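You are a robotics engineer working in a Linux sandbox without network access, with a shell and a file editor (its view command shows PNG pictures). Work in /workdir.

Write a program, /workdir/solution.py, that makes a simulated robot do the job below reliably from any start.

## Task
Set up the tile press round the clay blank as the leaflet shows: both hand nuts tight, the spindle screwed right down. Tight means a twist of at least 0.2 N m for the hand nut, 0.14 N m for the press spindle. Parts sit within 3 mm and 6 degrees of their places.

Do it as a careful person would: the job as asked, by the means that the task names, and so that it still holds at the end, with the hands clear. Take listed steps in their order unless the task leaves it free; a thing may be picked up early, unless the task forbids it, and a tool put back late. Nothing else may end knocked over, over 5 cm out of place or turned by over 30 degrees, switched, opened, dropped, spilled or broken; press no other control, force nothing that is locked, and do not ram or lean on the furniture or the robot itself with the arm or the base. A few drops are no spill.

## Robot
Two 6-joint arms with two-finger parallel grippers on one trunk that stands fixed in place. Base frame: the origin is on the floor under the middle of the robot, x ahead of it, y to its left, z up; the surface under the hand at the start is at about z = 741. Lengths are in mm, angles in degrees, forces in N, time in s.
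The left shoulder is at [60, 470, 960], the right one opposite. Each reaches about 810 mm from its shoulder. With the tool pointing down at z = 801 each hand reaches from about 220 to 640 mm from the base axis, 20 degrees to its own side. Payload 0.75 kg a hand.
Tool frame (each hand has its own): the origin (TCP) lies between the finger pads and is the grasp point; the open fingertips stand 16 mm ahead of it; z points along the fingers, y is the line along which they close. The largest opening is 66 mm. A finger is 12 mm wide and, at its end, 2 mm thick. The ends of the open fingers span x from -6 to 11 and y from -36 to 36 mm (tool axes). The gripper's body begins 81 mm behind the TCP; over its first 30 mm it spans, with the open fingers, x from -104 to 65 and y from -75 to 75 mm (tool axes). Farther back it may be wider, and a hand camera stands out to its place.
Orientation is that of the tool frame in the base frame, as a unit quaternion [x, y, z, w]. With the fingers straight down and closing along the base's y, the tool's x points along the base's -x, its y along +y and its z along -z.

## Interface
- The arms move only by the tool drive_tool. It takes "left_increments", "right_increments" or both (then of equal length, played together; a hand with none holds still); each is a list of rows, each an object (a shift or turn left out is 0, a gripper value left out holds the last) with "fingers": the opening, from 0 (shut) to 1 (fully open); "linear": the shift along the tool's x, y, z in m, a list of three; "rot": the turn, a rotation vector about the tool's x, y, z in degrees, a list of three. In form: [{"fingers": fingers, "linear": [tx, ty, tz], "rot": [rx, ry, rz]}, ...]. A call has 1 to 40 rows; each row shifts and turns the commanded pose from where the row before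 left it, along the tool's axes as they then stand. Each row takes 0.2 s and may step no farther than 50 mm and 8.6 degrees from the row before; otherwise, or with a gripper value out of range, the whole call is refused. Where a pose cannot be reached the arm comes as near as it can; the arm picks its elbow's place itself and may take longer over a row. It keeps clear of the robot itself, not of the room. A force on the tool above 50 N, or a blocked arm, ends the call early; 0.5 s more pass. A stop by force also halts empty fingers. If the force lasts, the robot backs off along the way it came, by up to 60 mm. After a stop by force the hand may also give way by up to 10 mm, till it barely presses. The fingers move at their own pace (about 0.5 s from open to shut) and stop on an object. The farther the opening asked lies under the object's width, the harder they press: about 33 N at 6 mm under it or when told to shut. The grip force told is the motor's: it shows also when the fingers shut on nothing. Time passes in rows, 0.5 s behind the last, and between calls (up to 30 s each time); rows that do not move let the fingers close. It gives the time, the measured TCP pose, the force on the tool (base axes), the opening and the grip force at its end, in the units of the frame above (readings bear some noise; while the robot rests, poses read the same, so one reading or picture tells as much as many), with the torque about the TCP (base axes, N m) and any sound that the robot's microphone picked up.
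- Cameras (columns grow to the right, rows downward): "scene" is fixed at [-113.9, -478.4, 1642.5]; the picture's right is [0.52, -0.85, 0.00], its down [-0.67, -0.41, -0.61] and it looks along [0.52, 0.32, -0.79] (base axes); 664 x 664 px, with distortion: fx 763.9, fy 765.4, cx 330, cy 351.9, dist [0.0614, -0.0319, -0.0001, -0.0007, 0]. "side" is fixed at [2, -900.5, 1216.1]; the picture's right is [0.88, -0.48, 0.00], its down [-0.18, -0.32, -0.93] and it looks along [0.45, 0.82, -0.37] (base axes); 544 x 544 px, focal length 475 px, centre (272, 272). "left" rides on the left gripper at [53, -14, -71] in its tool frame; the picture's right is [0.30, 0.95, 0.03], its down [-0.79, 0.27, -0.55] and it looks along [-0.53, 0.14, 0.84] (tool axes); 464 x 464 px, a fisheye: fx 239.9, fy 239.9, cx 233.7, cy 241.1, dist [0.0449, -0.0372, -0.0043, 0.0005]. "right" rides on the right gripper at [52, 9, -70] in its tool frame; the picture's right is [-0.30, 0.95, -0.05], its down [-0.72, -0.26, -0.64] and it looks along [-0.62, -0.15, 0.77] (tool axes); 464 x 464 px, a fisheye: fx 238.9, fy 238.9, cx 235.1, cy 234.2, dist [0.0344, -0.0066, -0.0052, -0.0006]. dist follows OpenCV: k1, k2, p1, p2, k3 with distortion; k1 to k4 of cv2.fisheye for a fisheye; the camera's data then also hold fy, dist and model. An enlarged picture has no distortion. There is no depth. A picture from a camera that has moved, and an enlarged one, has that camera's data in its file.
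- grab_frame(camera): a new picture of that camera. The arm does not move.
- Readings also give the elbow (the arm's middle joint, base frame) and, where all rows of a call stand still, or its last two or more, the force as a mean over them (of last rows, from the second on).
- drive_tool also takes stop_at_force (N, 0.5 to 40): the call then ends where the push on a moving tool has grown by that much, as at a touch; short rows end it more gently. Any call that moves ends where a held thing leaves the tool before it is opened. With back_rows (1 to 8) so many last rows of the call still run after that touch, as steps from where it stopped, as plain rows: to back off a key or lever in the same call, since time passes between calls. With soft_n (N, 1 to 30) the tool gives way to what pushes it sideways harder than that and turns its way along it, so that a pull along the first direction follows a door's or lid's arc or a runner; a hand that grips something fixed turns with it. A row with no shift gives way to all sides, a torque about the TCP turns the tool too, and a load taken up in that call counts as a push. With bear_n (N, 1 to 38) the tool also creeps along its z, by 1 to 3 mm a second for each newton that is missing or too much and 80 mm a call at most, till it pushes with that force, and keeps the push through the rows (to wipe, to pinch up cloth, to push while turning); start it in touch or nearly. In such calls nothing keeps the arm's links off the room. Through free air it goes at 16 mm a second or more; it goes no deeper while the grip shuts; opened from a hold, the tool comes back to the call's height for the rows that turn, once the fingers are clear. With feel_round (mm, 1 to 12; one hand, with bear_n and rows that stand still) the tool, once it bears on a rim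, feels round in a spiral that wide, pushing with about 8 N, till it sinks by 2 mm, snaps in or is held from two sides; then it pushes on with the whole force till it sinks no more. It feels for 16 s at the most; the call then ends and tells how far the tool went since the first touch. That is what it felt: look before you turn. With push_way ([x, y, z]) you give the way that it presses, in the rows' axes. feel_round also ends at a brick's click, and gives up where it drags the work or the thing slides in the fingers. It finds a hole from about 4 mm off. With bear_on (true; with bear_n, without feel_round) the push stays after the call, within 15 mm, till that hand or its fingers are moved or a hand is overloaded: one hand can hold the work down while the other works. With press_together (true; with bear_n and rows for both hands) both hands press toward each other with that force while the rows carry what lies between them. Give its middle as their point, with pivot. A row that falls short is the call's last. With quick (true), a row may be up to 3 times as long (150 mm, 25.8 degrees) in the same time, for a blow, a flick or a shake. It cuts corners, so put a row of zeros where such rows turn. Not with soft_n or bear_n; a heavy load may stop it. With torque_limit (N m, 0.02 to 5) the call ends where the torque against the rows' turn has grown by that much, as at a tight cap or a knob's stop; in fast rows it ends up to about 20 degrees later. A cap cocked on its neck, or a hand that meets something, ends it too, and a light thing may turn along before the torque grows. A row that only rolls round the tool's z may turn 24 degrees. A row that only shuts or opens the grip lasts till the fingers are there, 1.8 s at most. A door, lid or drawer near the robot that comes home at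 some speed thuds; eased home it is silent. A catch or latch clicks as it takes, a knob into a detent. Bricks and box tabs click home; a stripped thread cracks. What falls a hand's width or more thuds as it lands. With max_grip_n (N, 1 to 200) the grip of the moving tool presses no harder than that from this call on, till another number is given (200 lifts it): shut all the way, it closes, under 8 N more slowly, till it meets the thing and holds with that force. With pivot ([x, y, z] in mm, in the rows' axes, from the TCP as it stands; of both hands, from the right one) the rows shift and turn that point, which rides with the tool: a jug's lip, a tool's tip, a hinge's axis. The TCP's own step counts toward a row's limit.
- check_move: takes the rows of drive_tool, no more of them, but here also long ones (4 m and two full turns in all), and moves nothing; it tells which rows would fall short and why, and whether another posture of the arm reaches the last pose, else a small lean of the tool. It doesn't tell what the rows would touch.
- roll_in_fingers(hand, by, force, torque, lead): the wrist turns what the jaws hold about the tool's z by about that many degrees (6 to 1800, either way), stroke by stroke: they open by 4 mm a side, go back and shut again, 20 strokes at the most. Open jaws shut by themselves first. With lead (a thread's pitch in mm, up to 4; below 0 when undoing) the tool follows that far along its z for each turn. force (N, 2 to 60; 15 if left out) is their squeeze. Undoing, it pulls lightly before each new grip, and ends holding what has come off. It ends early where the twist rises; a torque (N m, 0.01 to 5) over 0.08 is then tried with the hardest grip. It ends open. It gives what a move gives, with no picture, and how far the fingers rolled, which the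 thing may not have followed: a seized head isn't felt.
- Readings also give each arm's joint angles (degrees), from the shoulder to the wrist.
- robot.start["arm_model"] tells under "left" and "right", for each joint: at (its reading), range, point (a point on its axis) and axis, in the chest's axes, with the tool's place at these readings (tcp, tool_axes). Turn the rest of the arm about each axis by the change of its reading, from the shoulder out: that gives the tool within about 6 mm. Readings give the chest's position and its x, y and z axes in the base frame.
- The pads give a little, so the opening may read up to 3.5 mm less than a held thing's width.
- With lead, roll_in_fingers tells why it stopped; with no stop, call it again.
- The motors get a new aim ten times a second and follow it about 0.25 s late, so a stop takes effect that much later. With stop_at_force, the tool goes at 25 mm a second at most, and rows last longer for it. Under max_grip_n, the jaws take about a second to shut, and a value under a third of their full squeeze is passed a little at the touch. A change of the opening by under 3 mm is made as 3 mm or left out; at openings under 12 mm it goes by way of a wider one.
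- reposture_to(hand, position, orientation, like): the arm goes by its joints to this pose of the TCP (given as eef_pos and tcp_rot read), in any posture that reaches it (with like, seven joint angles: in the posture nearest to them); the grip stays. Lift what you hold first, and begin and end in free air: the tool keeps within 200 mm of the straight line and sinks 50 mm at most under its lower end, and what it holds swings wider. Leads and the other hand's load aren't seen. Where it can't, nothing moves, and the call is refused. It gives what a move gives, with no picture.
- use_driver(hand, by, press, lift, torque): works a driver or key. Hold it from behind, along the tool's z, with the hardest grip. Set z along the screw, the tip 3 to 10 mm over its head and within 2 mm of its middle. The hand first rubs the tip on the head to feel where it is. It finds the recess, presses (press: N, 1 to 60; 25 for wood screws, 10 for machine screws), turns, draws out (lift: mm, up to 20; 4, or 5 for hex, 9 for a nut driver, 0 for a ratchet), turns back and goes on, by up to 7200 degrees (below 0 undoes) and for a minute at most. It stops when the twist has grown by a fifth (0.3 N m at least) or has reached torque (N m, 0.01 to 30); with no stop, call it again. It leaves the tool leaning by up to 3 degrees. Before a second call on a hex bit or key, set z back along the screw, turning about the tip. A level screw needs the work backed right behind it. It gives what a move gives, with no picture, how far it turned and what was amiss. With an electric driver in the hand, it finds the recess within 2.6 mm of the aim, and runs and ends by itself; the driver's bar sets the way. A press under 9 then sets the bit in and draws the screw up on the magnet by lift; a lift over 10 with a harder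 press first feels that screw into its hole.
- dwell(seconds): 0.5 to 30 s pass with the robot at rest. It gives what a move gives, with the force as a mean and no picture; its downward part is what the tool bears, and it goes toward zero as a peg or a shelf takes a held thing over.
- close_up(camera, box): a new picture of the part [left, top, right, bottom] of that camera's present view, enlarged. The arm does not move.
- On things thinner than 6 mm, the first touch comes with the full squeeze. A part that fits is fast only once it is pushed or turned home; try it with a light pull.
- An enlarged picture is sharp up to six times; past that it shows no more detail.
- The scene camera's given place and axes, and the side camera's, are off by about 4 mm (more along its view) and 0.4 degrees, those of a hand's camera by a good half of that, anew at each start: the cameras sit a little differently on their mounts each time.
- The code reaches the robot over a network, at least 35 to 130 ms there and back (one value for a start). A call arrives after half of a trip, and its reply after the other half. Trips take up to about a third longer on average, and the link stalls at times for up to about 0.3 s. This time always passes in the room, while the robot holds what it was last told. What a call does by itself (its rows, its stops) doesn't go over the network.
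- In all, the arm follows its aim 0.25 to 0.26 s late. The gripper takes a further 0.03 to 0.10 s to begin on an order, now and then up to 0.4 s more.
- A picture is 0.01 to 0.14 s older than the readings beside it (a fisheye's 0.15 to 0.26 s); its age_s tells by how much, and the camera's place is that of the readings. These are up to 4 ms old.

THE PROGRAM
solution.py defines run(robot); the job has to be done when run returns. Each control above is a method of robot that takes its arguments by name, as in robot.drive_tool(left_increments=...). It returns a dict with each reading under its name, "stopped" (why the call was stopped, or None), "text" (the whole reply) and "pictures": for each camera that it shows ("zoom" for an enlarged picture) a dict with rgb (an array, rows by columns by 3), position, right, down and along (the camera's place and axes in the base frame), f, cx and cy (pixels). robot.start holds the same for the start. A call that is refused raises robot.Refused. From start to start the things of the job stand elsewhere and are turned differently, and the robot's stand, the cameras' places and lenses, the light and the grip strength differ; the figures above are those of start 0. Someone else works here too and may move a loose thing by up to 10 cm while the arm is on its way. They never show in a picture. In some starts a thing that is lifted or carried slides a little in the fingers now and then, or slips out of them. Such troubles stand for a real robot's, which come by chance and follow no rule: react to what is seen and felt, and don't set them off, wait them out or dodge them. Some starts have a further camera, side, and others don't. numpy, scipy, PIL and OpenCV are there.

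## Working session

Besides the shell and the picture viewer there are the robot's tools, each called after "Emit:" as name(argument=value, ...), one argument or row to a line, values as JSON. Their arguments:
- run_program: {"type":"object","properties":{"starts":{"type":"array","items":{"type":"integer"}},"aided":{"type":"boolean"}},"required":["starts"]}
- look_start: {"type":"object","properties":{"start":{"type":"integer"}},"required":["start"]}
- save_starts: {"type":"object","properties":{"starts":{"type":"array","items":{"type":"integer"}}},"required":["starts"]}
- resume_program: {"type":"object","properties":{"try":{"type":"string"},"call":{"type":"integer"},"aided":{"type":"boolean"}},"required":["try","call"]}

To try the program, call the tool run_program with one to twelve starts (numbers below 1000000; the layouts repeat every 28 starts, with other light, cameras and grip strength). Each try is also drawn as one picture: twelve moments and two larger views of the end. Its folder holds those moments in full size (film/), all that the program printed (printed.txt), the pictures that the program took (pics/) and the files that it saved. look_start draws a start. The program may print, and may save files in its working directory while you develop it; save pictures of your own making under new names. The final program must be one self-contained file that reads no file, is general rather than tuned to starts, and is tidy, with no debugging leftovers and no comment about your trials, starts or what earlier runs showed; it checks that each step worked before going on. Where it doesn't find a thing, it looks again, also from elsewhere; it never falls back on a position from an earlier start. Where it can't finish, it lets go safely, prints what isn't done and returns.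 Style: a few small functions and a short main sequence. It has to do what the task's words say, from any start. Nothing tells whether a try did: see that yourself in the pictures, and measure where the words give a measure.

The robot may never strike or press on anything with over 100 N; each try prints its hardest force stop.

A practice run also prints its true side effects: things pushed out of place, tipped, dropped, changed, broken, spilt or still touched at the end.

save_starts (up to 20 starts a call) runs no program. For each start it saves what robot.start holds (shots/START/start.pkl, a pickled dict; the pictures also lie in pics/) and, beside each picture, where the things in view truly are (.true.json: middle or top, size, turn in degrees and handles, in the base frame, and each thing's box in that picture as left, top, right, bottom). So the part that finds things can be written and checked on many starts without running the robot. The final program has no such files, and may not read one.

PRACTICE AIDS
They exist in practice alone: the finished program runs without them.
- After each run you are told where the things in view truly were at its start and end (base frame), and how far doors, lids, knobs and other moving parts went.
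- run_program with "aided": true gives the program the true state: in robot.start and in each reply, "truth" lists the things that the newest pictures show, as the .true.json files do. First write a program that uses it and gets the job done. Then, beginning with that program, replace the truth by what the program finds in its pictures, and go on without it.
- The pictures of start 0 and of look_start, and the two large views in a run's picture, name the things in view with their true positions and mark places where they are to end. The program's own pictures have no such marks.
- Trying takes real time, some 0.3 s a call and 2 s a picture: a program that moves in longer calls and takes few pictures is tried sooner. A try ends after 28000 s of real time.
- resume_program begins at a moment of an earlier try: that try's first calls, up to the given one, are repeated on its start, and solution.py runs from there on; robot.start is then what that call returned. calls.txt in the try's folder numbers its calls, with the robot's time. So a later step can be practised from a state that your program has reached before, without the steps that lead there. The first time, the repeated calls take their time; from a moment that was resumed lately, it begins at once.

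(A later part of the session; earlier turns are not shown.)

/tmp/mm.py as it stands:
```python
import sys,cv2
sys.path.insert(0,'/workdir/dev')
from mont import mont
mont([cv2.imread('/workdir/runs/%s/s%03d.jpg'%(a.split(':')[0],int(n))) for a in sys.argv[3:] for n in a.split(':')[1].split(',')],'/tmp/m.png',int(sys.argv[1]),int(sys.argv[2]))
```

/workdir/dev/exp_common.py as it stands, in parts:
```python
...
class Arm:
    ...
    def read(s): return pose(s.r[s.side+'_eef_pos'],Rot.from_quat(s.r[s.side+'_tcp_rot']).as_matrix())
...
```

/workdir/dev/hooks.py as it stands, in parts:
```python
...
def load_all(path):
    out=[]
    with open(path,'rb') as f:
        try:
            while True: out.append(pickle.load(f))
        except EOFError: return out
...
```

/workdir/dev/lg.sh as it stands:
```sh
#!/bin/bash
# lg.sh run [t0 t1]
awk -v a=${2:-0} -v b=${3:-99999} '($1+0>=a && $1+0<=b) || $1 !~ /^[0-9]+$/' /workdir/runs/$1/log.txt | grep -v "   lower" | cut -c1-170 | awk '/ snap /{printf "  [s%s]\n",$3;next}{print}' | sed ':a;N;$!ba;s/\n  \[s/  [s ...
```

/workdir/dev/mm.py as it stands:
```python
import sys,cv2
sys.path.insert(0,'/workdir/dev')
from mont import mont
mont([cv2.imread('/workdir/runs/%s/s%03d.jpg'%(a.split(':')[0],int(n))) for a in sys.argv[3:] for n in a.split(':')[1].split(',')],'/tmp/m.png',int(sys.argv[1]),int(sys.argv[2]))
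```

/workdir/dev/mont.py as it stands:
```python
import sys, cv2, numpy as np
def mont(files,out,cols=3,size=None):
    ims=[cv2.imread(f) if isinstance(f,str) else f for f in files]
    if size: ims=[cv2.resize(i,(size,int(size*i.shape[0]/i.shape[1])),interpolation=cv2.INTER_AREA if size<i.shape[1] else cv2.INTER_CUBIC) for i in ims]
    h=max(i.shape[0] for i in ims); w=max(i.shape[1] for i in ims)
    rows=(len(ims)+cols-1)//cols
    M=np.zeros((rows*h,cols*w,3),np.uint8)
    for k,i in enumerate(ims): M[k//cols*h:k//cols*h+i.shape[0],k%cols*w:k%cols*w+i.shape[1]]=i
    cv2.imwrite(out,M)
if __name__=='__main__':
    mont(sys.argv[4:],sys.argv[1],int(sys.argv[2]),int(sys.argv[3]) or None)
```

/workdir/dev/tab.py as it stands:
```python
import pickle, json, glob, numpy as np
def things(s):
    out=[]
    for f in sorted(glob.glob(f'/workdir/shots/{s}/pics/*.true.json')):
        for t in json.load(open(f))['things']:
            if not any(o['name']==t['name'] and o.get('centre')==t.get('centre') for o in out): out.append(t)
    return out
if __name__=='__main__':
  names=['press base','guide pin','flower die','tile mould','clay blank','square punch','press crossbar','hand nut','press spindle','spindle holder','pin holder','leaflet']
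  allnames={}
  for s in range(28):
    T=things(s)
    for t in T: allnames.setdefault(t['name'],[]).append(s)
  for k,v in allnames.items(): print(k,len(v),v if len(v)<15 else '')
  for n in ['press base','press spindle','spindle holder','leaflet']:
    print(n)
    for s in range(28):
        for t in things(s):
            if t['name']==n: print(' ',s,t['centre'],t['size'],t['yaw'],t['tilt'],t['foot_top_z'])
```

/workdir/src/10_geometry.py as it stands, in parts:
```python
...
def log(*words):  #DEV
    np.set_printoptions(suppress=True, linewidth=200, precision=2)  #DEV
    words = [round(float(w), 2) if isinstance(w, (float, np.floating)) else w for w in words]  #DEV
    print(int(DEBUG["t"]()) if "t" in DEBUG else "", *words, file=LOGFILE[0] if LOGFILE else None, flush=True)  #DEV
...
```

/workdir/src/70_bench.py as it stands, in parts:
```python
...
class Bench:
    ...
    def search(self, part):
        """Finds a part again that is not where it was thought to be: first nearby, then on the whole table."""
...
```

```bash
cd /workdir && dev/lg.sh 049_start192 | sed -n '/MARK step 5/,$p' | cut -c1-200 | head -60; python - <<'E'
exec(open('/workdir/dev/off.py').read())
S=load_all('runs/049_start192/searches.pkl'); print([(round(s['state']['t']),len(s['views'])) for s in S])
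v=S[-1]['views']; mont([q['pic']['rgb'][...,::-1] for q in (v[0],v[1],v[6],v[7],v[13],v[14])],'/tmp/m.png',3,464)
E
```

```text
545 MARK step 5 punch
545 plan punch 0.0 now 0.0 direct 0.0 arm 1 goal [313.1 -50.47 782.01] lean 0.07 0.5 w 21.56
551 locate punch 0.79 [ 0.06 -0.18 -0.06 0.01 -0.04 -0.33] [s60]
554 locate punch 0.71 [ 0.1 0.03 -0.01 -0.04 0.08 0.04] [s61]
560 locate punch 0.73 [-0.52 0.06 0.54 0.12 -0.06 0.27] [s62]
560 pick punch off [-0.72 -0.94 0.02 -0.07 0.15 0.33]
561 gripped 20.0 21.56 32.5
568 hold punch 0.6 [ 0.11 -0. -0.16 -0.15 -0.13 0.33] 0.68 [ 0.19 -0.17 -0.42 2.55 -1.37 0.57] [s63]
568 locate base 0.66 [-0.06 -0.07 0.1 -0.12 -0. 0.04] [s64]
571 lined 4.9 [-0.06 0.49 9.93 0.17 0.08 -0.13] [-0.5 -1.1 0.8]
574 felt {'seconds': np.float64(1.9770097230769232)} [ 3.16 -0.79 -0.56 -0.02 -0.51 -0.19] [-0.9 -2.2 5.6] 
575 locate base 0.64 [-0.05 0.58 0.31 0. -0.1 -0.16] [s65]
575 seen [ 2.61 -0.98 -0.87 0.08 -0.49 -0.03]
579 locate base 0.67 [ 0.29 0.1 0.75 -0.15 -0.03 0.09] [s66]
579 mounted punch 0.78 [-0.02 -0.32 2.11 -1.67 0.75 0.45] [s67]
579 locate base 0.69 [ 0.04 0.03 0.1 0.01 -0.02 -0.01] [s68]
579 OFF right [0.49 1.96] [s69]
585 locate base 0.62 [-0.7 0.57 -0.98 -0.04 0.2 -0.19] [s70]
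602 locate base 0.7 [-0.22 -0.5 -0.02 0.25 -0.07 0.27] [s71]
602 OFF right [ 0.25 -0.03] [s72]
602 MARK step 6 crossbar
602 plan crossbar 0.0 now 0.0 direct 0.0 arm 1 goal [312.71 -49.96 832.26] lean 0.09 0.46 w 31.37
607 locate crossbar 0.84 [ 0.21 -0.29 -0.1 -0.05 -0.06 0.08] [s73]
610 locate crossbar 0.81 [-0.13 0.06 0.23 0.05 0.07 -0.09] [s74]
613 locate crossbar 0.85 [-0.15 0.03 0.48 0.02 0.04 -0.02] [s75]
613 pick crossbar off [ 0.06 -0.14 0.04 -0.27 0.07 -0.06]
614 gripped 30.6 31.37 33.2
622 hold crossbar 0.83 [ 0.34 -0.38 0.04 0.01 0.39 -0.02] 0.83 [ 0.34 -0.38 0.04 0.01 0.39 -0.02] [s76]
622 locate base 0.66 [-0.44 0.09 -0.06 -0.28 -0.48 0.78] [s77]
628 lined 27.94 [-0.6 0.74 34.37 -0.14 -0.19 0.04] [ 0.2 0.4 -0.6]
633 felt {'seconds': np.float64(3.748955421538462)} [ 0.59 0.32 26.32 -0.19 -0.61 0.24] [-0.2 -0.4 3. ] 
634 locate base 0.69 [ 1.47 -0.48 0.1 0.02 0.26 -0.77] [s78]
634 seen [ 0.82 2.38 26.23 -0.46 -0.45 1.01]
643 felt {'feel_round': 4} [-2.01 1.59 17.4 -0.39 -0.04 1.29] [0.9 1.1 3.8] the right tool went : [0.3, -2.8, -8.9] / row 1 (right hand): SANK
644 locate base 0.7 [ 0.33 0.18 0.03 -0.02 0.05 0.04] [s79]
644 seen [-2.27 1.99 17.36 -0.44 -0.06 1.25]
648 hold crossbar 0.32 [ 0.71 -0.19 0.1 -0.07 0.01 -0.6 ] 0.72 [ -1.25 0.36 1.78 -2.29 -12.98 -0.02] [s80]
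648 locate base 0.37 [-7.48 -9.65 0.25 -0.02 -0.26 -0.09] [s81]
650 TROUBLE the right arm was stopped: stopped in row 3 (right hand): the held thing left the tool; the commanded pose is now the measured one
662 locate base 0.21 [ 0.74 -0.14 -1.09 0. -0.25 -0.03] [s82]
662 locate base 0.27 [-0.36 2.29 -0.04 -0.01 -0.21 -2.24] [s83]
662 search base 110 [0.3 0.2 0.54 0.63 0.53 0.63]
662 neighbour base 0.21 0.63 [ -1.35 -6.48 -0.05 0.36 0.17 -14.39]
662 search crossbar 170 [ 0. 0. 90.01 0.14 180. 0. 90. 0. 0. 0. 89.84 0.11 145.87 0.11 103.5 0.11 0.09 0. 0.54 0.07]
751 search crossbar 2000 [ 0.02 0.11 89.98 0.15 179.95 0.35 90.05 0.33 1.87 0.26 90. 0. 178.58 0.24 54.14 0.27 0.09 0. 0.54 0.08]
751 GIVEN UP Traceback (most recent call last):
 File "solution.py", line 1949, in run
 persist(assemble, bench, next(part for part in bench.all(kind) if part.place is None), *seat)
 ~~~~~~~^^^^^^^^^^^^^^^^^^^^^^^^^^^^^^^^^^^^^^^^^^^^^^^^^^^^^^^^^^^^^^^^^^^^^^^^^^^^^^^^^^^^^^
 File "solution.py", line 1575, in persist
 bench.search(thing)
 ~~~~~~~~~~~~^^^^^^^
 File "solution.py", line 1298, in search
 raise Lost(f"the {part.kind} is not to be found lying so that it can be used")
<run_path>.Lost: the crossbar is not to be found lying so that it can be used

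[(113, 2), (132, 2), (145, 2), (182, 2), (228, 2), (240, 2), (284, 2), (388, 2), (663, 2), (752, 16)]
```

View /tmp/m.png

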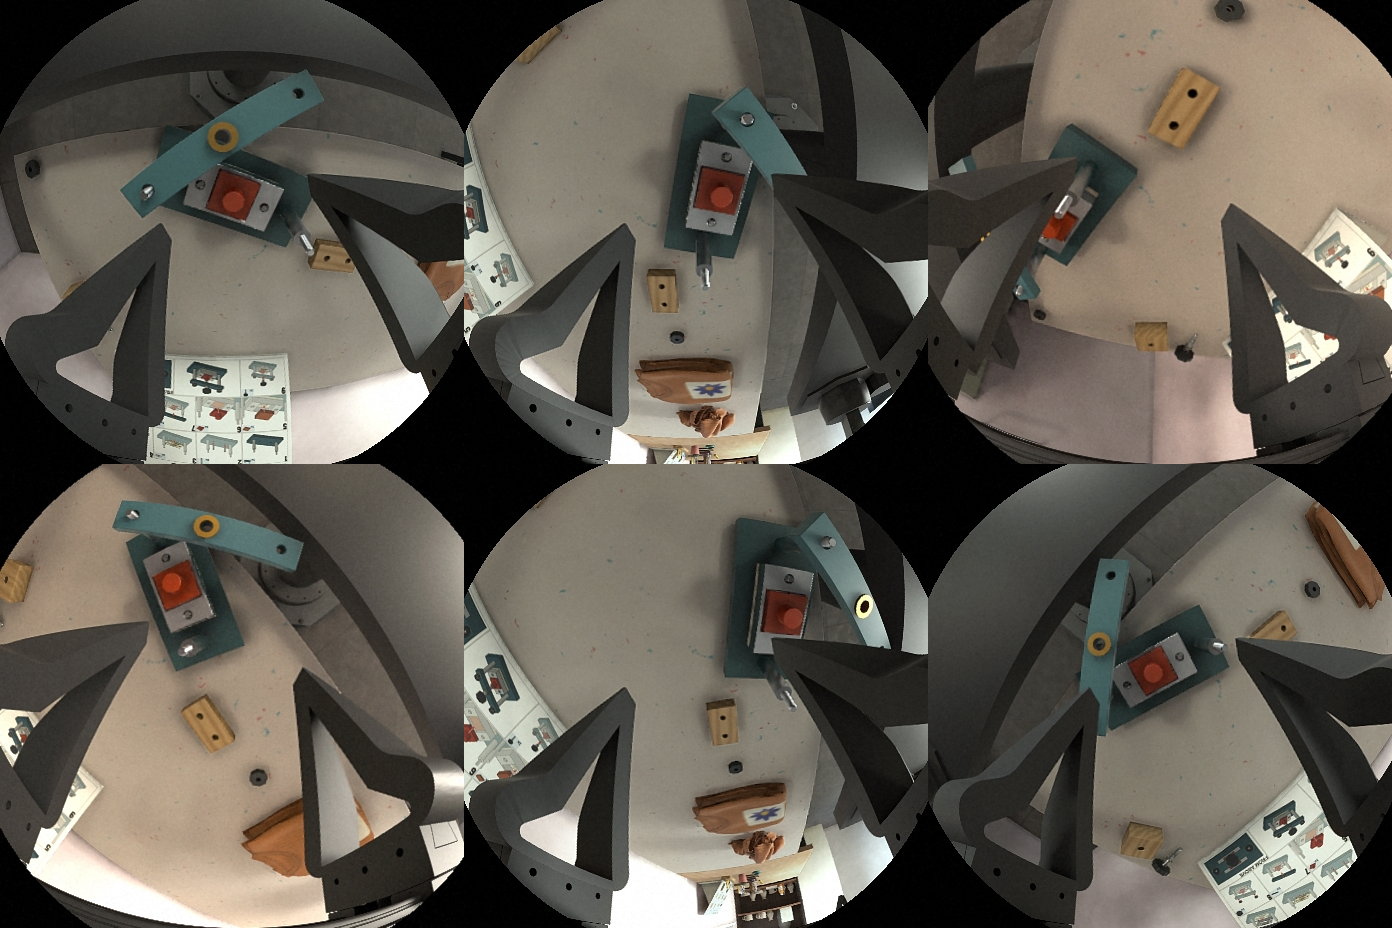

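```bash
cd /workdir && python - <<'E'
import glob,re
n=0;ok=0;firsts=[]
for f in sorted(glob.glob('runs/0[34]*/log.txt')):
    L=open(f).read()
    if 'step 6 crossbar' not in L: continue
    seg=L.split('step 6 crossbar')[1].split('MARK')[0].split('\n')
    seg=[re.sub(' +',' ',l) for l in seg if re.search(r' (lined|felt|seen|TROUBLE|hold) ',l)]
    seen=[l for l in seg if ' seen ' in l]
    n+=1
    if len(seen)==1: ok+=1; continue
    if not seen: continue
    print(f[5:-8]); [print('   ',re.sub(r"\{'seconds.*?\}",'',l)[:150]) for l in seg[:14]]
print(n,ok)
E
python dev/mm.py 4 464 049_start192:78,79,80,81 048_start182:70,71,72,73
```

```text
030_start100
    735 hold crossbar 0.77 [ 0.27 -0.13 0.07 0.31 -0.31 -0.37] 0.77 [ 0.27 -0.13 0.07 0.31 -0.31 -0.37]
    741 lined 27.85 [ 0.13 0.25 35.51 0.05 -0.06 0.03] [-0.1 0.6 -1.1]
    746 felt  [ 1.22 -0.35 19.57 -0.75 -0.15 0.56] [-2.5 -2.6 3.6] 
    747 seen [ 1.52 -0.08 19.5 -0.71 -0.14 0.6 ]
    751 felt {'feel_round': 4} [ 2.48 -0.36 0.64 0.82 -4.42 0.68] [-0.6 -0.8 0.8] the right tool went : [-1.5, 0.2, -19.4] / row 1 (right hand): SANK
    753 seen [ 2.02 -0.11 0.64 0.7 -4.46 0.53]
030_start103
    509 hold crossbar 0.88 [ 0.1 -0.25 -0.45 0.01 -0.16 -0.06] 0.88 [ 0.1 -0.25 -0.45 0.01 -0.16 -0.06]
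    518 lined 27.77 [-0.36 -0.75 33.54 0.04 0.14 0.17] [ 0.4 -0.3 -1.7]
    522 felt  [ 0.36 -0.19 24.81 0.26 0.05 0.26] [-1.3 -2.2 -1.4] 
    523 seen [ 0.48 -0.43 24.99 0.22 0.05 0.1 ]
    543 felt {'feel_round': 4} [-0.44 -0.5 -0.87 0.53 -0.44 0.32] [-2.6 -5.2 6.9] the right tool went : [0.0, 0.4, -0.3]
    544 seen [-0.43 -0.47 -0.84 0.18 -0.45 0.13]
030_start117
    489 hold crossbar 0.73 [ 0.07 0.05 0.04 0.19 0.16 -0.03] 0.73 [ 0.07 0.05 0.04 0.19 0.16 -0.03]
    494 lined 27.44 [-0.27 0.6 34.1 0.07 0.03 0.03] [-0.7 0. -1. ]
    498 felt  [-1.07 0.8 25.43 0.08 0.12 -0.58] [0.3 2.4 6.7] 
    499 seen [-0.33 0.92 25.66 -0.03 0.17 -0.17]
    505 felt {'feel_round': 4} [ 0.58 -0.62 -0.34 0.02 0.25 0.96] [-2.2 1.7 5. ] the left tool went : [-0.9, 1.7, -26.2] / row 1 (left hand): SANK
    506 seen [ 1.05 -0.45 -0.08 -0.02 0.56 0.89]
034_start102
    579 hold crossbar 0.84 [-0.08 -0.2 -0.06 0.06 -0.09 -0.02] 0.84 [-0.08 -0.2 -0.06 0.06 -0.09 -0.02]
    584 lined 26.73 [ 0.53 -0.58 33.46 -0.12 0.13 -0.15] [ 0.7 0.2 -0.5]
    588 felt  [-1.23 -0.62 17.54 -0.23 0.48 -0.25] [-1.5 -0.3 3.7] stops so far: 1
    589 seen [-1.51 -1.08 17.41 -0.37 0.48 -0.53]
    597 felt {'feel_round': 4} [-1.28 1.34 0.1 0.32 0.73 0.35] [-2.2 0.7 5.3] the left tool went : [-2.0, -1.2, -17.3] / stops so far: 1 / row 1 (left han
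    598 seen [-1.42 1.12 0.12 0.38 0.59 0.24]
034_start109
    588 TROUBLE the left arm was stopped: stopped in row 6 (left hand): the held thing left the tool; the commanded pose is now the measured one
    624 TROUBLE the left arm was stopped: stopped in row 7 (left hand): the held thing left the tool; the commanded pose is now the measured one
    667 hold crossbar 0.88 [ 0.2 0.11 -0.03 -0.05 0.22 -0.04] 0.88 [ 0.2 0.11 -0.03 -0.05 0.22 -0.04]
    676 lined 27.47 [ 0.74 -0.33 32.26 -0. -0.16 0.13] [-0.5 1.2 -0.5]
    680 felt  [ 1.17 -0.24 26.06 0.02 -0.17 0.29] [-2.6 3.3 3.1] 
    681 seen [ 1.11 -0.74 26.11 0.15 -0.19 0.1 ]
    688 felt {'feel_round': 4} [ 1.37 -0.37 0.48 -0.1 -1.68 0.13] [-0.7 2.8 5.4] the left tool went : [-0.2, -0.5, -25.6] / row 1 (left hand): SANK
    689 seen [ 1.08 -0.33 0.42 -0.17 -1.92 0.01]
034_start113
    439 hold crossbar 0.83 [-0.34 0.33 -0.06 -0.06 -0.17 -0.07] 0.83 [-0.34 0.33 -0.06 -0.06 -0.17 -0.07]
    442 lined 26.87 [-0.15 -0.61 32.81 -0.27 0.23 0.02] [ 1.2 -0.6 -1. ]
    447 felt  [-1.22 -1.98 7.89 -0.42 0.28 -0.39] [ 2.7 -1.9 0.8] 
    448 seen [-1.27 -1.73 7.9 -0.48 0.27 -0.29]
    466 felt {'feel_round': 4} [-2.27 -2.85 -1.09 0.76 1.34 -0.76] [-2.8 -3.5 7.2] the left tool went : [1.4, 0.3, -0.2]
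    467 seen [-2.36 -2.97 -0.91 0.73 1.36 -1.39]
040_start114
    474 hold crossbar 0.81 [-0.21 0.07 -0.3 -0.13 -0.13 0.07] 0.81 [-0.21 0.07 -0.3 -0.13 -0.13 0.07]
    481 lined 28.07 [ 0.14 0.11 34.01 -0.08 0.09 0.08] [-0.5 0.6 0.1]
    486 felt  [-0.6 -0.6 25.03 -0.07 0.19 0.26] [-1.8 0.4 3.1] stops so far: 1, the hardest at 50 N
    487 seen [-0.3 -0.82 25.19 -0.16 0.16 0.65]
    491 felt {'feel_round': 4} [ 1.27 -1.18 -0.49 -0.02 -0.56 0.41] [0.6 1. 2.7] the left tool went : [-1.1, 0.8, -25.9] / stops so far: 1, the hardest at
    492 seen [ 1.3 -1.07 -0.45 -0.14 -0.44 0.36]
040_start116
    592 hold crossbar 0.85 [-0.42 -0.3 0.03 -0.25 -0.03 -0.06] 0.85 [-0.42 -0.3 0.03 -0.25 -0.03 -0.06]
    599 lined 26.9 [-0.36 0.88 33.66 0.17 0.2 -0.13] [ 0.3 0.7 -0.9]
    603 felt  [-2.85 2.37 27.55 0.22 1.11 -0.37] [ 0.1 -0.5 4.6] 
    604 seen [-3.02 2.52 27.51 0.17 1.11 -0.26]
    616 felt {'feel_round': 4} [-2.16 -2.62 1.83 0.22 0.42 -1.6 ] [ 1.2 -0.7 0.7] the right tool went : [-5.4, -0.8, -25.7] / row 1 (right hand): SANK
    617 seen [-1.95 -2.06 1.56 0.2 0.37 -1.51]
040_start121
    615 hold crossbar 0.85 [-0.22 0.22 -0.04 -0.19 -0.32 0.02] 0.85 [-0.22 0.22 -0.04 -0.19 -0.32 0.02]
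    618 lined 28.27 [-0.31 0.46 34.52 0.09 0.04 0.23] [ 0.3 0.9 -1.3]
    623 felt  [-0.24 1.38 26.91 0.74 0.04 -0.55] [-0.6 2.8 2.8] 
    624 seen [ 0.45 1.37 26.99 0.73 0.13 -0.68]
    630 felt {'feel_round': 4} [ 0.31 -2.83 0.09 0.72 -0.63 1.06] [-1.9 0.5 -1.4] the left tool went : [-2.2, 3.7, -27.1] / row 1 (left hand): SANK
    632 seen [-0.11 -2.79 -0.01 0.78 -0.61 0.99]
041_start126
    701 hold crossbar 0.77 [ 0.03 -0.28 0.08 -0.16 -0.09 -0.11] 0.77 [ 0.03 -0.28 0.08 -0.16 -0.09 -0.11]
    710 lined 28.33 [ 0.69 -0.24 33.6 0.23 0.09 -0.02] [-0.5 -0.7 -2.1]
    714 felt  [ 0.92 0.19 13.41 0.38 0.02 -0.29] [-2. -0.7 0.1] 
    716 seen [ 0.95 0.28 13.47 0.41 0.05 -0.3 ]
    734 felt {'feel_round': 4} [ 0.37 1.05 -0.25 -0.28 -0.37 0.45] [-2.5 -4.2 -0.7] the right tool went : [-1.2, -0.6, 0.0]
    735 seen [ 0.65 0.22 -0.35 -0.25 -0.27 0.98]
041_start128
    677 hold crossbar 0.84 [-0.08 -0.3 0.02 0.1 0.24 -0.06] 0.84 [-0.08 -0.3 0.02 0.1 0.24 -0.06]
    687 lined 27.88 [-0.32 0.27 35.49 0.06 -0.11 0.14] [ 1.1 0.7 -1.5]
    691 felt  [-1.76 0.08 19.1 0.25 -0.13 0.26] [-1.1 -0.7 5.1] 
    692 seen [-1.52 0.22 18.82 0.22 -0.2 0.52]
    700 felt {'feel_round': 4} [-1.32 -0.52 1.1 2.36 2.14 -1.32] [-1. -0.8 0.6] the right tool went : [-0.8, -1.9, -18.3] / row 1 (right hand): SANK
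    701 seen [-1.16 -0.23 0.74 2.43 2.13 -1. ]
041_start129
    607 hold crossbar 0.83 [ 0.39 0.05 -0.04 -0.05 0.17 -0.18] 0.83 [ 0.39 0.05 -0.04 -0.05 0.17 -0.18]
    611 lined 28.43 [ 0.54 -0.37 34.44 -0.14 -0.13 -0.22] [ 0.2 0.5 -0.8]
    615 felt  [ 1.39 -0.41 22.07 0.15 -0.04 0.23] [-4.2 2.9 5.4] 
    616 seen [ 1.72 -0.67 21.96 0.16 -0.12 0.23]
    620 felt {'feel_round': 4} [ 1.4 -0.34 -0.01 0.8 2.55 0.33] [-0.5 -0.3 5.8] the left tool went : [-0.2, 0.6, -21.9] / row 1 (left hand): SANK
    622 seen [ 0.69 -0.62 -0.14 1.02 2.6 0.74]
043_start151
    770 hold crossbar 0.8 [-0.38 -0.01 0.15 -0.12 -0.11 -0.47] 0.8 [-0.38 -0.01 0.15 -0.12 -0.11 -0.47]
    774 lined 27.94 [-0.51 -0.1 33.78 -0.14 0.07 -0.24] [ 0.7 0. -1.8]
    778 felt  [ 0.85 0.76 24.65 -0.33 -0.11 0.38] [-2.7 0.6 3.3] 
    779 seen [ 0.81 1.02 24.86 -0.37 -0.09 0.42]
    784 felt {'feel_round': 4} [ 0.63 1.42 -0.82 -0.37 -0.1 0.33] [ 0.9 -2.4 2.6] the left tool went : [-0.2, 0.0, -25.7] / row 1 (left hand): SANK
    785 seen [ 0.33 1.31 -0.7 -0.33 -0.09 0.67]
044_start153
    1130 hold crossbar 0.78 [ 0.39 -0.22 0.48 0.03 0.93 -0.11] 0.78 [ 0.39 -0.22 0.48 0.03 0.93 -0.11]
    1134 lined 27.61 [-0.35 -1.2 34.63 0.13 -0.02 -0.37] [ 1.1 0.4 -0.7]
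    1138 felt  [ 0.6 -0.99 26.26 0.18 -0.32 0.06] [-4. -0.4 3.4] 
    1139 seen [ 0.43 -0.81 26.51 0.15 -0.35 0.37]
    1143 felt {'feel_round': 4} [ 0.72 0.05 1.06 0.11 -0.34 0.81] [-1.7 1. 1.5] the left tool went : [0.4, -0.3, -25.5] / row 1 (left hand): SANK
    1144 seen [ 1. -0.07 1.51 0.06 -0.22 0.6 ]
044_start156
    788 hold crossbar 0.77 [-0.67 -0.16 -0. 0. -0.21 -0.31] 0.77 [-0.67 -0.16 -0. 0. -0.21 -0.31]
    792 lined 27.91 [-0.26 -0.74 34.05 -0.14 -0.21 0.15] [ 0. 0.5 -1.3]
    796 felt  [ 0.3 1.98 27.24 -0.02 -0.69 0.83] [-0.3 0.4 3.9] 
    797 seen [ 0.7 2.12 27.42 0.2 -0.68 0.3 ]
    807 felt {'feel_round': 4} [ 0.63 1.45 21.88 -0.8 0.92 -1.12] [-0.1 0.7 0.4] the right tool went : [0.3, -0.2, -5.0] / row 1 (right hand): SANK
    808 seen [ 0.58 2.13 21.96 -0.93 0.81 -1.21]
    811 hold crossbar 0.48 [ 0.31 -0.15 -0.01 0.38 0.09 0.01] 0.8 [-0.36 0.04 0.17 -0.51 -4.22 -0.33]
    815 lined 27.91 [-0.52 -0.43 33.31 -0.13 0.13 -0.37] [-0.4 -0.8 -0.8]
    820 felt  [ 0.52 1.77 27.27 0.14 -0.25 -0.14] [-1. -2.8 3.9] 
    821 seen [-0.07 0.7 27.06 0.16 -0.19 0.59]
    828 felt {'feel_round': 4} [ 1.47 -1.61 0.02 -0.2 -1.98 1.7 ] [-1.4 0.8 0.6] the right tool went : [-0.5, -2.6, -27.3] / row 1 (right hand): SANK
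    829 seen [ 1.57 0.79 -0.12 -0.22 -2.25 -0. ]
044_start160
    400 hold crossbar 0.78 [-0.08 0.19 -0.19 0.01 0.07 -0.26] 0.78 [-0.08 0.19 -0.19 0.01 0.07 -0.26]
    406 lined 27.0 [ 1. 0.82 32.53 0.09 0.11 -0.18] [ 0.8 -0.1 -0.2]
    410 felt  [ 0.7 0.28 20.39 -0.13 0.24 -0.28] [-1.6 1.2 4.7] 
    411 seen [ 0.73 0.19 20.52 -0.15 0.25 0.07]
    420 felt {'feel_round': 4} [ 1.89 -1.57 -0.3 -1. -1.59 1.99] [-0.5 -0.2 2.7] the left tool went : [1.2, 1.0, -21.1] / row 1 (left hand): SANK
    421 seen [ 2.01 -1.59 0.02 -0.93 -1.52 2. ]
048_start182
    501 hold crossbar 0.88 [ 0.1 -0.12 0.21 -0.33 -0.19 -0.14] 0.88 [ 0.1 -0.12 0.21 -0.33 -0.19 -0.14]
    505 lined 28.32 [-0.4 0.29 35.42 0.21 -0.22 0.12] [ 0.8 -0.6 -2.3]
    509 felt  [ 0.59 -0.92 24.8 -0.02 -0.6 -0.08] [-0.5 0.1 2.1] 
    510 seen [ 1.31 -1.06 24.47 -0.04 -0.51 -0.14]
    513 felt {'feel_round': 4} [ 1.11 -1.21 19.34 -0.09 -0.37 0.1 ] [-2.3 -1.7 -0.8] the right tool went : [0.0, 0.0, -5.2] / row 1 (right hand): SANK
    514 seen [ 1.32 -0.82 19.24 -0.04 -0.42 -0.1 ]
    518 hold crossbar 0.48 [ 0.51 -0.05 0.01 0.18 -0.26 0.54] 0.83 [-0.55 -0.15 0.38 0.04 -4.92 0.19]
    520 TROUBLE the right arm was stopped: stopped in row 4 (right hand): the arm was blocked; the commanded pose is now the measured one
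    528 hold crossbar 0.87 [ 0.13 0.05 0.09 0.07 0.94 -0.4 ] 0.87 [ 0.13 0.05 0.09 0.07 0.94 -0.4 ]
    581 hold crossbar 0.81 [-0.2 -0.35 -0.05 0.11 0.12 -0.03] 0.81 [-0.2 -0.35 -0.05 0.11 0.12 -0.03]
    587 lined 28.32 [ 0.14 1.3 34.53 0.25 -0.03 -0.04] [-1.1 -1.4 -2. ]
    592 felt  [ 0.05 -1.3 -0.18 -0.06 -0.26 0.18] [-2.7 -7.6 5.8] stops so far: 1
    593 seen [ 0.24 -1.15 -0.07 -0.01 -0.11 0.01]
048_start185
    713 hold crossbar 0.79 [-0.04 0.09 -0.07 0.29 -0.3 -0.17] 0.79 [-0.04 0.09 -0.07 0.29 -0.3 -0.17]
    717 lined 28.35 [-0.15 0.59 35.58 -0.02 -0.05 0. ] [ 0.9 -0.4 -0.9]
    722 felt  [-1.19 -0.14 27.95 -0.07 0.22 -0.01] [-0.1 0. 3.4] 
    723 seen [-1.04 -0.33 28.1 -0.07 0.31 -0.15]
    733 felt {'feel_round': 4} [ 2.18 -1.38 0.27 0.55 1.01 0.08] [-4. 2.3 7.4] the left tool went : [1.1, 3.5, -27.9] / row 1 (left hand): SANK
    734 seen [-1.03 -1.05 0.4 0.47 0.93 -0.06]
049_start192
    622 hold crossbar 0.83 [ 0.34 -0.38 0.04 0.01 0.39 -0.02] 0.83 [ 0.34 -0.38 0.04 0.01 0.39 -0.02]
    628 lined 27.94 [-0.6 0.74 34.37 -0.14 -0.19 0.04] [ 0.2 0.4 -0.6]
    633 felt  [ 0.59 0.32 26.32 -0.19 -0.61 0.24] [-0.2 -0.4 3. ] 
    634 seen [ 0.82 2.38 26.23 -0.46 -0.45 1.01]
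    643 felt {'feel_round': 4} [-2.01 1.59 17.4 -0.39 -0.04 1.29] [0.9 1.1 3.8] the right tool went : [0.3, -2.8, -8.9] / row 1 (right hand): SANK
    644 seen [-2.27 1.99 17.36 -0.44 -0.06 1.25]
    648 hold crossbar 0.32 [ 0.71 -0.19 0.1 -0.07 0.01 -0.6 ] 0.72 [ -1.25 0.36 1.78 -2.29 -12.98 -0.02]
    650 TROUBLE the right arm was stopped: stopped in row 3 (right hand): the held thing left the tool; the commanded pose is now the measured one
76 57
```

View /tmp/m.png

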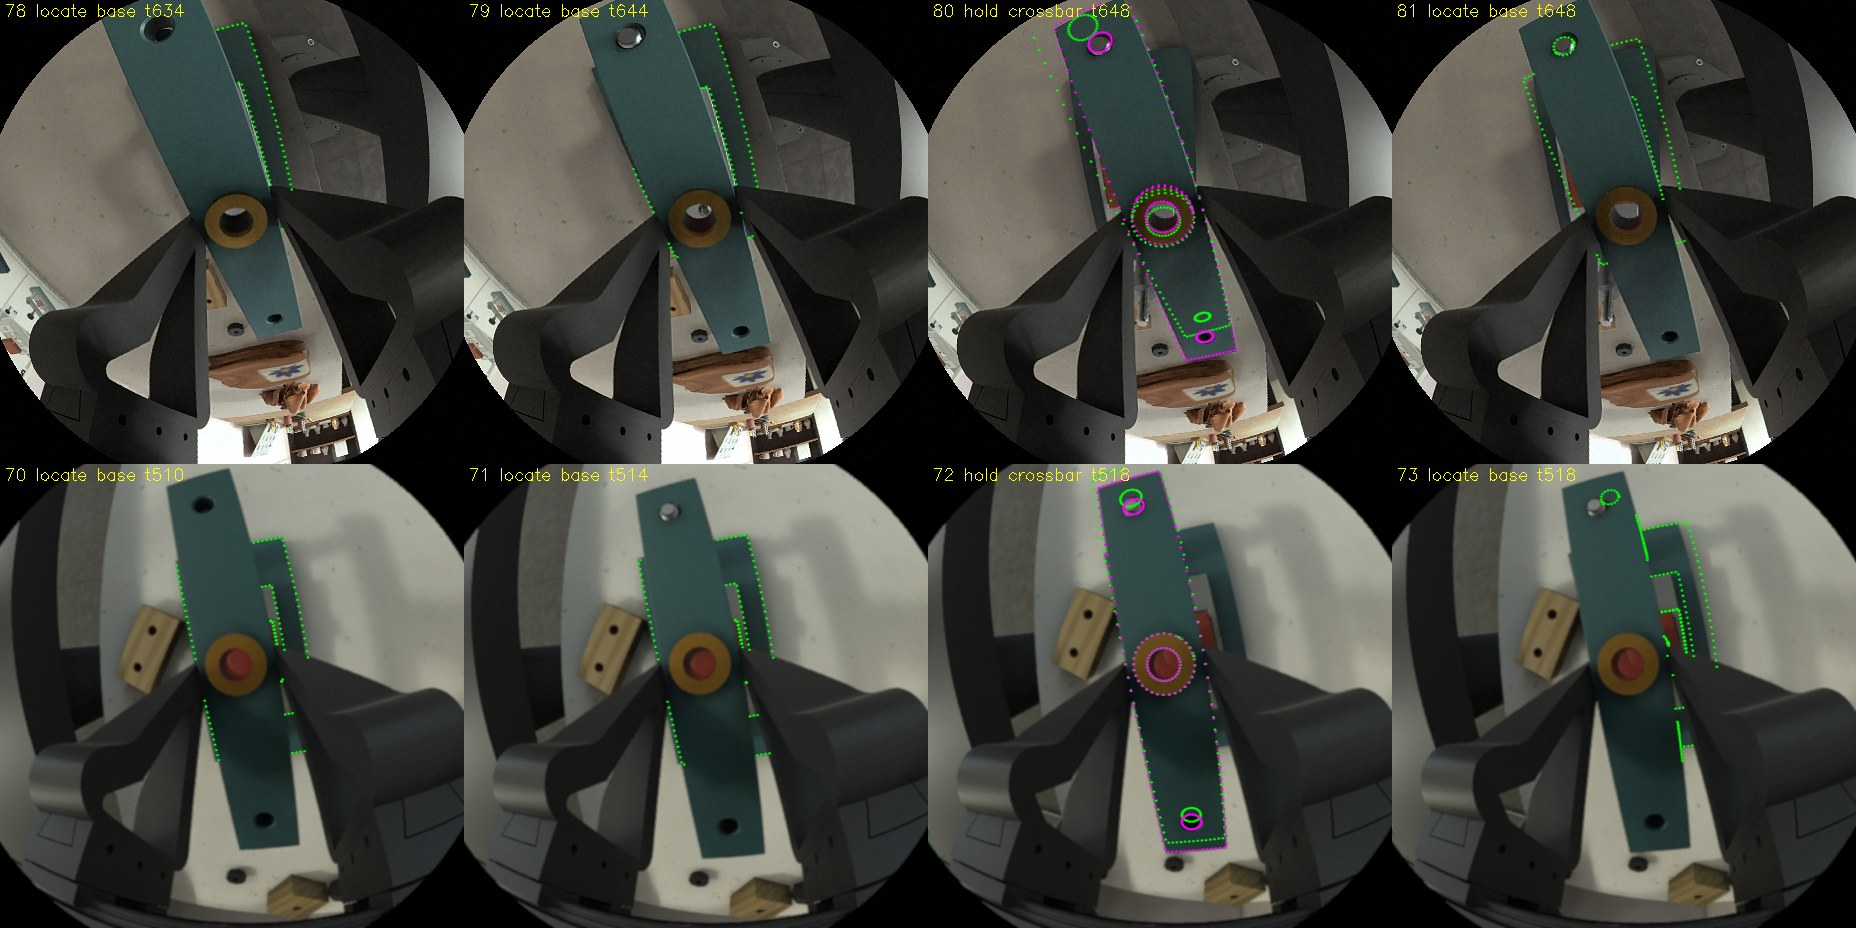

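```bash
cd /workdir && python - <<'E'
import glob,re,numpy as np
rows=[]
vec=lambda l:np.array(re.findall(r'\[([-\d. ]+)\]',l)[0].split(),float)
for f in sorted(glob.glob('runs/0[34]*/log.txt')):
    L=open(f).read()
    if 'step 6 crossbar' not in L: continue
    seg=L.split('step 6 crossbar')[1].split('MARK')[0].split('\n')
    i=[k for k,l in enumerate(seg) if ' lined ' in l]
    if not i: continue
    loc=[l for l in seg[:i[0]] if 'locate base' in l][-1]; seen=[l for l in seg if ' seen ' in l]
    if not seen: continue
    plan=[l for l in seg[:i[0]] if ' plan ' in l][-1]
    s=vec(seen[0]); ln=vec(seg[i[0]]); fl=vec([l for l in seg if ' felt ' in l][0])
    rows.append((s[2]>23,abs(vec(loc)[5]),abs(ln[0]),abs(ln[1]),abs(ln[5]),abs(fl[0]),abs(fl[1]),abs(fl[5]),float(plan.split('lean')[1].split()[1])))
r=np.array(rows,float); np.set_printoptions(precision=2,suppress=True,linewidth=200)
print('miss yawchg lx ly lyaw fx fy fyaw lean')
for k in (0,1): print((r[:,0]==k).sum(),r[r[:,0]==k].mean(0),'\n  ',np.sort(r[r[:,0]==k,1]))
E
grep -n "t=64[0-9]\|64[2-5]\.[0-9]" runs/049_start192/calls.txt | head; tail -3 runs/049_start192/calls.txt | cut -c1-200; ls dev/x_*; cat dev/x_stop.py dev/build.sh
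```

```text
miss yawchg lx ly lyaw fx fy fyaw lean
64 [0.   0.32 0.5  0.44 0.14 0.69 0.59 0.17 9.92] 
   [0.   0.01 0.01 0.01 0.01 0.02 0.03 0.03 0.03 0.03 0.04 0.05 0.05 0.06 0.07 0.07 0.08 0.08 0.08 0.1  0.1  0.1  0.13 0.14 0.14 0.15 0.16 0.17 0.19 0.19 0.2  0.21 0.21 0.22 0.25 0.27 0.28 0.28 0.29
 0.31 0.31 0.33 0.35 0.36 0.38 0.43 0.45 0.51 0.51 0.51 0.55 0.56 0.59 0.61 0.62 0.63 0.64 0.79 0.79 1.   1.02 1.05 1.16 1.41]
12 [ 1.    0.69  0.37  0.57  0.14  0.87  0.89  0.33 13.86] 
   [0.03 0.09 0.13 0.39 0.48 0.52 0.54 0.78 0.97 1.2  1.34 1.75]
399:399 643.7 s drive_tool
400:400 644.8 s dwell
401:401 644.9 s grab_frame
459 751.8 s grab_frame
460 782.8 s drive_tool
461 784.0 s drive_tool
dev/x_drag.py
dev/x_drop.py
dev/x_flip.py
dev/x_fric.py
dev/x_guard.py
dev/x_ins.py
dev/x_lean.py
dev/x_nut.py
dev/x_pull.py
dev/x_rep.py
dev/x_res.py
dev/x_slip.py
dev/x_spin.py
dev/x_stop.py
dev/x_survey.py

STEPS = STEPS[:6]
#!/bin/bash
cd /workdir; cat src/*.py "$@" > solution.py; python3 -c "import ast;ast.parse(open('solution.py').read())"
```

```bash
cd /workdir && cat dev/x_res.py; echo ----; cat dev/x_ins.py; echo ---; awk '$2>598 && $2<606' runs/049_start192/calls.txt; dev/lg.sh 048_start182 | grep "MARK step [67]"; awk '$2>476 && $2<484' runs/048_start182/calls.txt; sed -n 1,200p src/10_geometry.py | grep -n "^def "
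```

```text
RES={'030_start101':(329.5,2),'034_start110':(192.4,None)}
def run(robot):
    name=[n for n,(t,_) in RES.items() if abs(robot.start['t']-t)<3][0]; t,first=RES[name]
    bench=dev_resume(robot,name,mark(name,'survey'),[s for s in load_all(f'/workdir/runs/{name}/snaps.pkl') if s['state']['t']<t][-1]['state'])
    for a in bench.arms: a.aim=a.reading()
    for p in bench.all('pin'):
        if p.place is not None: p.nests['taken from']=p.frame
    if first is None:
        bring_base_within_reach(bench); return
    kind,*seat=STEPS[first]; part=next(p for p in bench.all(kind) if p.place is None); part.lifted=True
    arm=min(bench.arms,key=lambda a:norm(a.tool()[:3,3]-bench.base.middle)); part.frame=pose(arm.tool()[:3,3]); n=[0]
    part.nests['seat']=bench.base.frame@pose(bench.scale*np.array([seat[0],0,seat[1]]))
    def step(*a):
        n[0]+=1
        if n[0]==1: raise Trouble('resumed')
        if n[0]==3: return
        assemble(*a)
    persist(step,bench,part,*seat)
----

def run(robot):
    bench=dev_resume(robot,'011_start1',load_all('/workdir/runs/011_start1/marks.pkl')[-1][1],load_all('/workdir/runs/011_start1/snaps.pkl')[-1]['state'])
    try:
        for a in bench.arms: a.aim=a.reading()
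        s=bench.scale
        for kind,x,z,entry,drop in [("pin",-37.7,7.5,20,0),("pin",37.7,7.5,20,0),("die",0,20,53.5,0),("mould",0,29,53.5,0),("clay",0,33,49,11.5),("punch",0,44,49,0),("crossbar",0,95,124,0),("nut",-75,110.3,124,0)]:
            part=[p for p in bench.all(kind) if p.place is None][0]
            places=[shift(x*s,0,(z+drop)*s)@t for t in part.twins]
            for _ in range(6):
                goals=[bench.base.frame@p for p in places]
                c=grasp_costs(bench,part,goals)+NEVER*~part.grasps(bench.arms[0])[2]
                if kind=='nut': c+=NEVER*(leaning(part.known_grasps[0])>1); DEBUG['any']=1
                arm,g,frame,last=next_move(bench,part,goals,c)
                try: pick(bench,arm,part,g)
                except Trouble as e: log('TROUBLE',e); let_go(arm); bench.search(part); continue
                if last: break
                put(bench,arm,frame)
            place=places[[frame is g_ for g_ in goals].index(True)]
            insert(bench,arm,place,(entry-z-drop)*s)
            if kind=='nut': dev_mark(bench,'nut on'); break
            let_go(arm)
            part.place=shift(z=-drop*s)@place; part.frame=bench.base.frame@part.place
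            bench.locate(arm.look(),bench.base,0); dev_truth(bench,arm,{'pin':'guide'}.get(kind,kind)); dev_mark(bench,kind)
    except Exception: log(traceback.format_exc()); print(traceback.format_exc()[-600:])
---
371 598.4 s drive_tool
372 599.4 s drive_tool
373 601.1 s drive_tool
374 602.2 s dwell
375 602.3 s grab_frame
376 603.8 s drive_tool
471 MARK step 6 crossbar
597 MARK step 7 nut
301 479.2 s drive_tool
26:def pose(place=(0, 0, 0), axes=np.eye(3)):
32:def turn(vector):
36:def turn_vector(axes):
40:def shift(x=0.0, y=0.0, z=0.0):
44:def spin(angle, axis=Z):
48:def apply(frame, points):
52:def nudged(frame, step):
57:def gap(goal, frame):
62:def between(start, goal, share):
66:def heading(vector):
70:def tilt(frame):
74:def levelled(frame):
79:def unit(vectors):
82:def log(*words):  #DEV
86:def snap(tag, view, *groups):  #DEV
```

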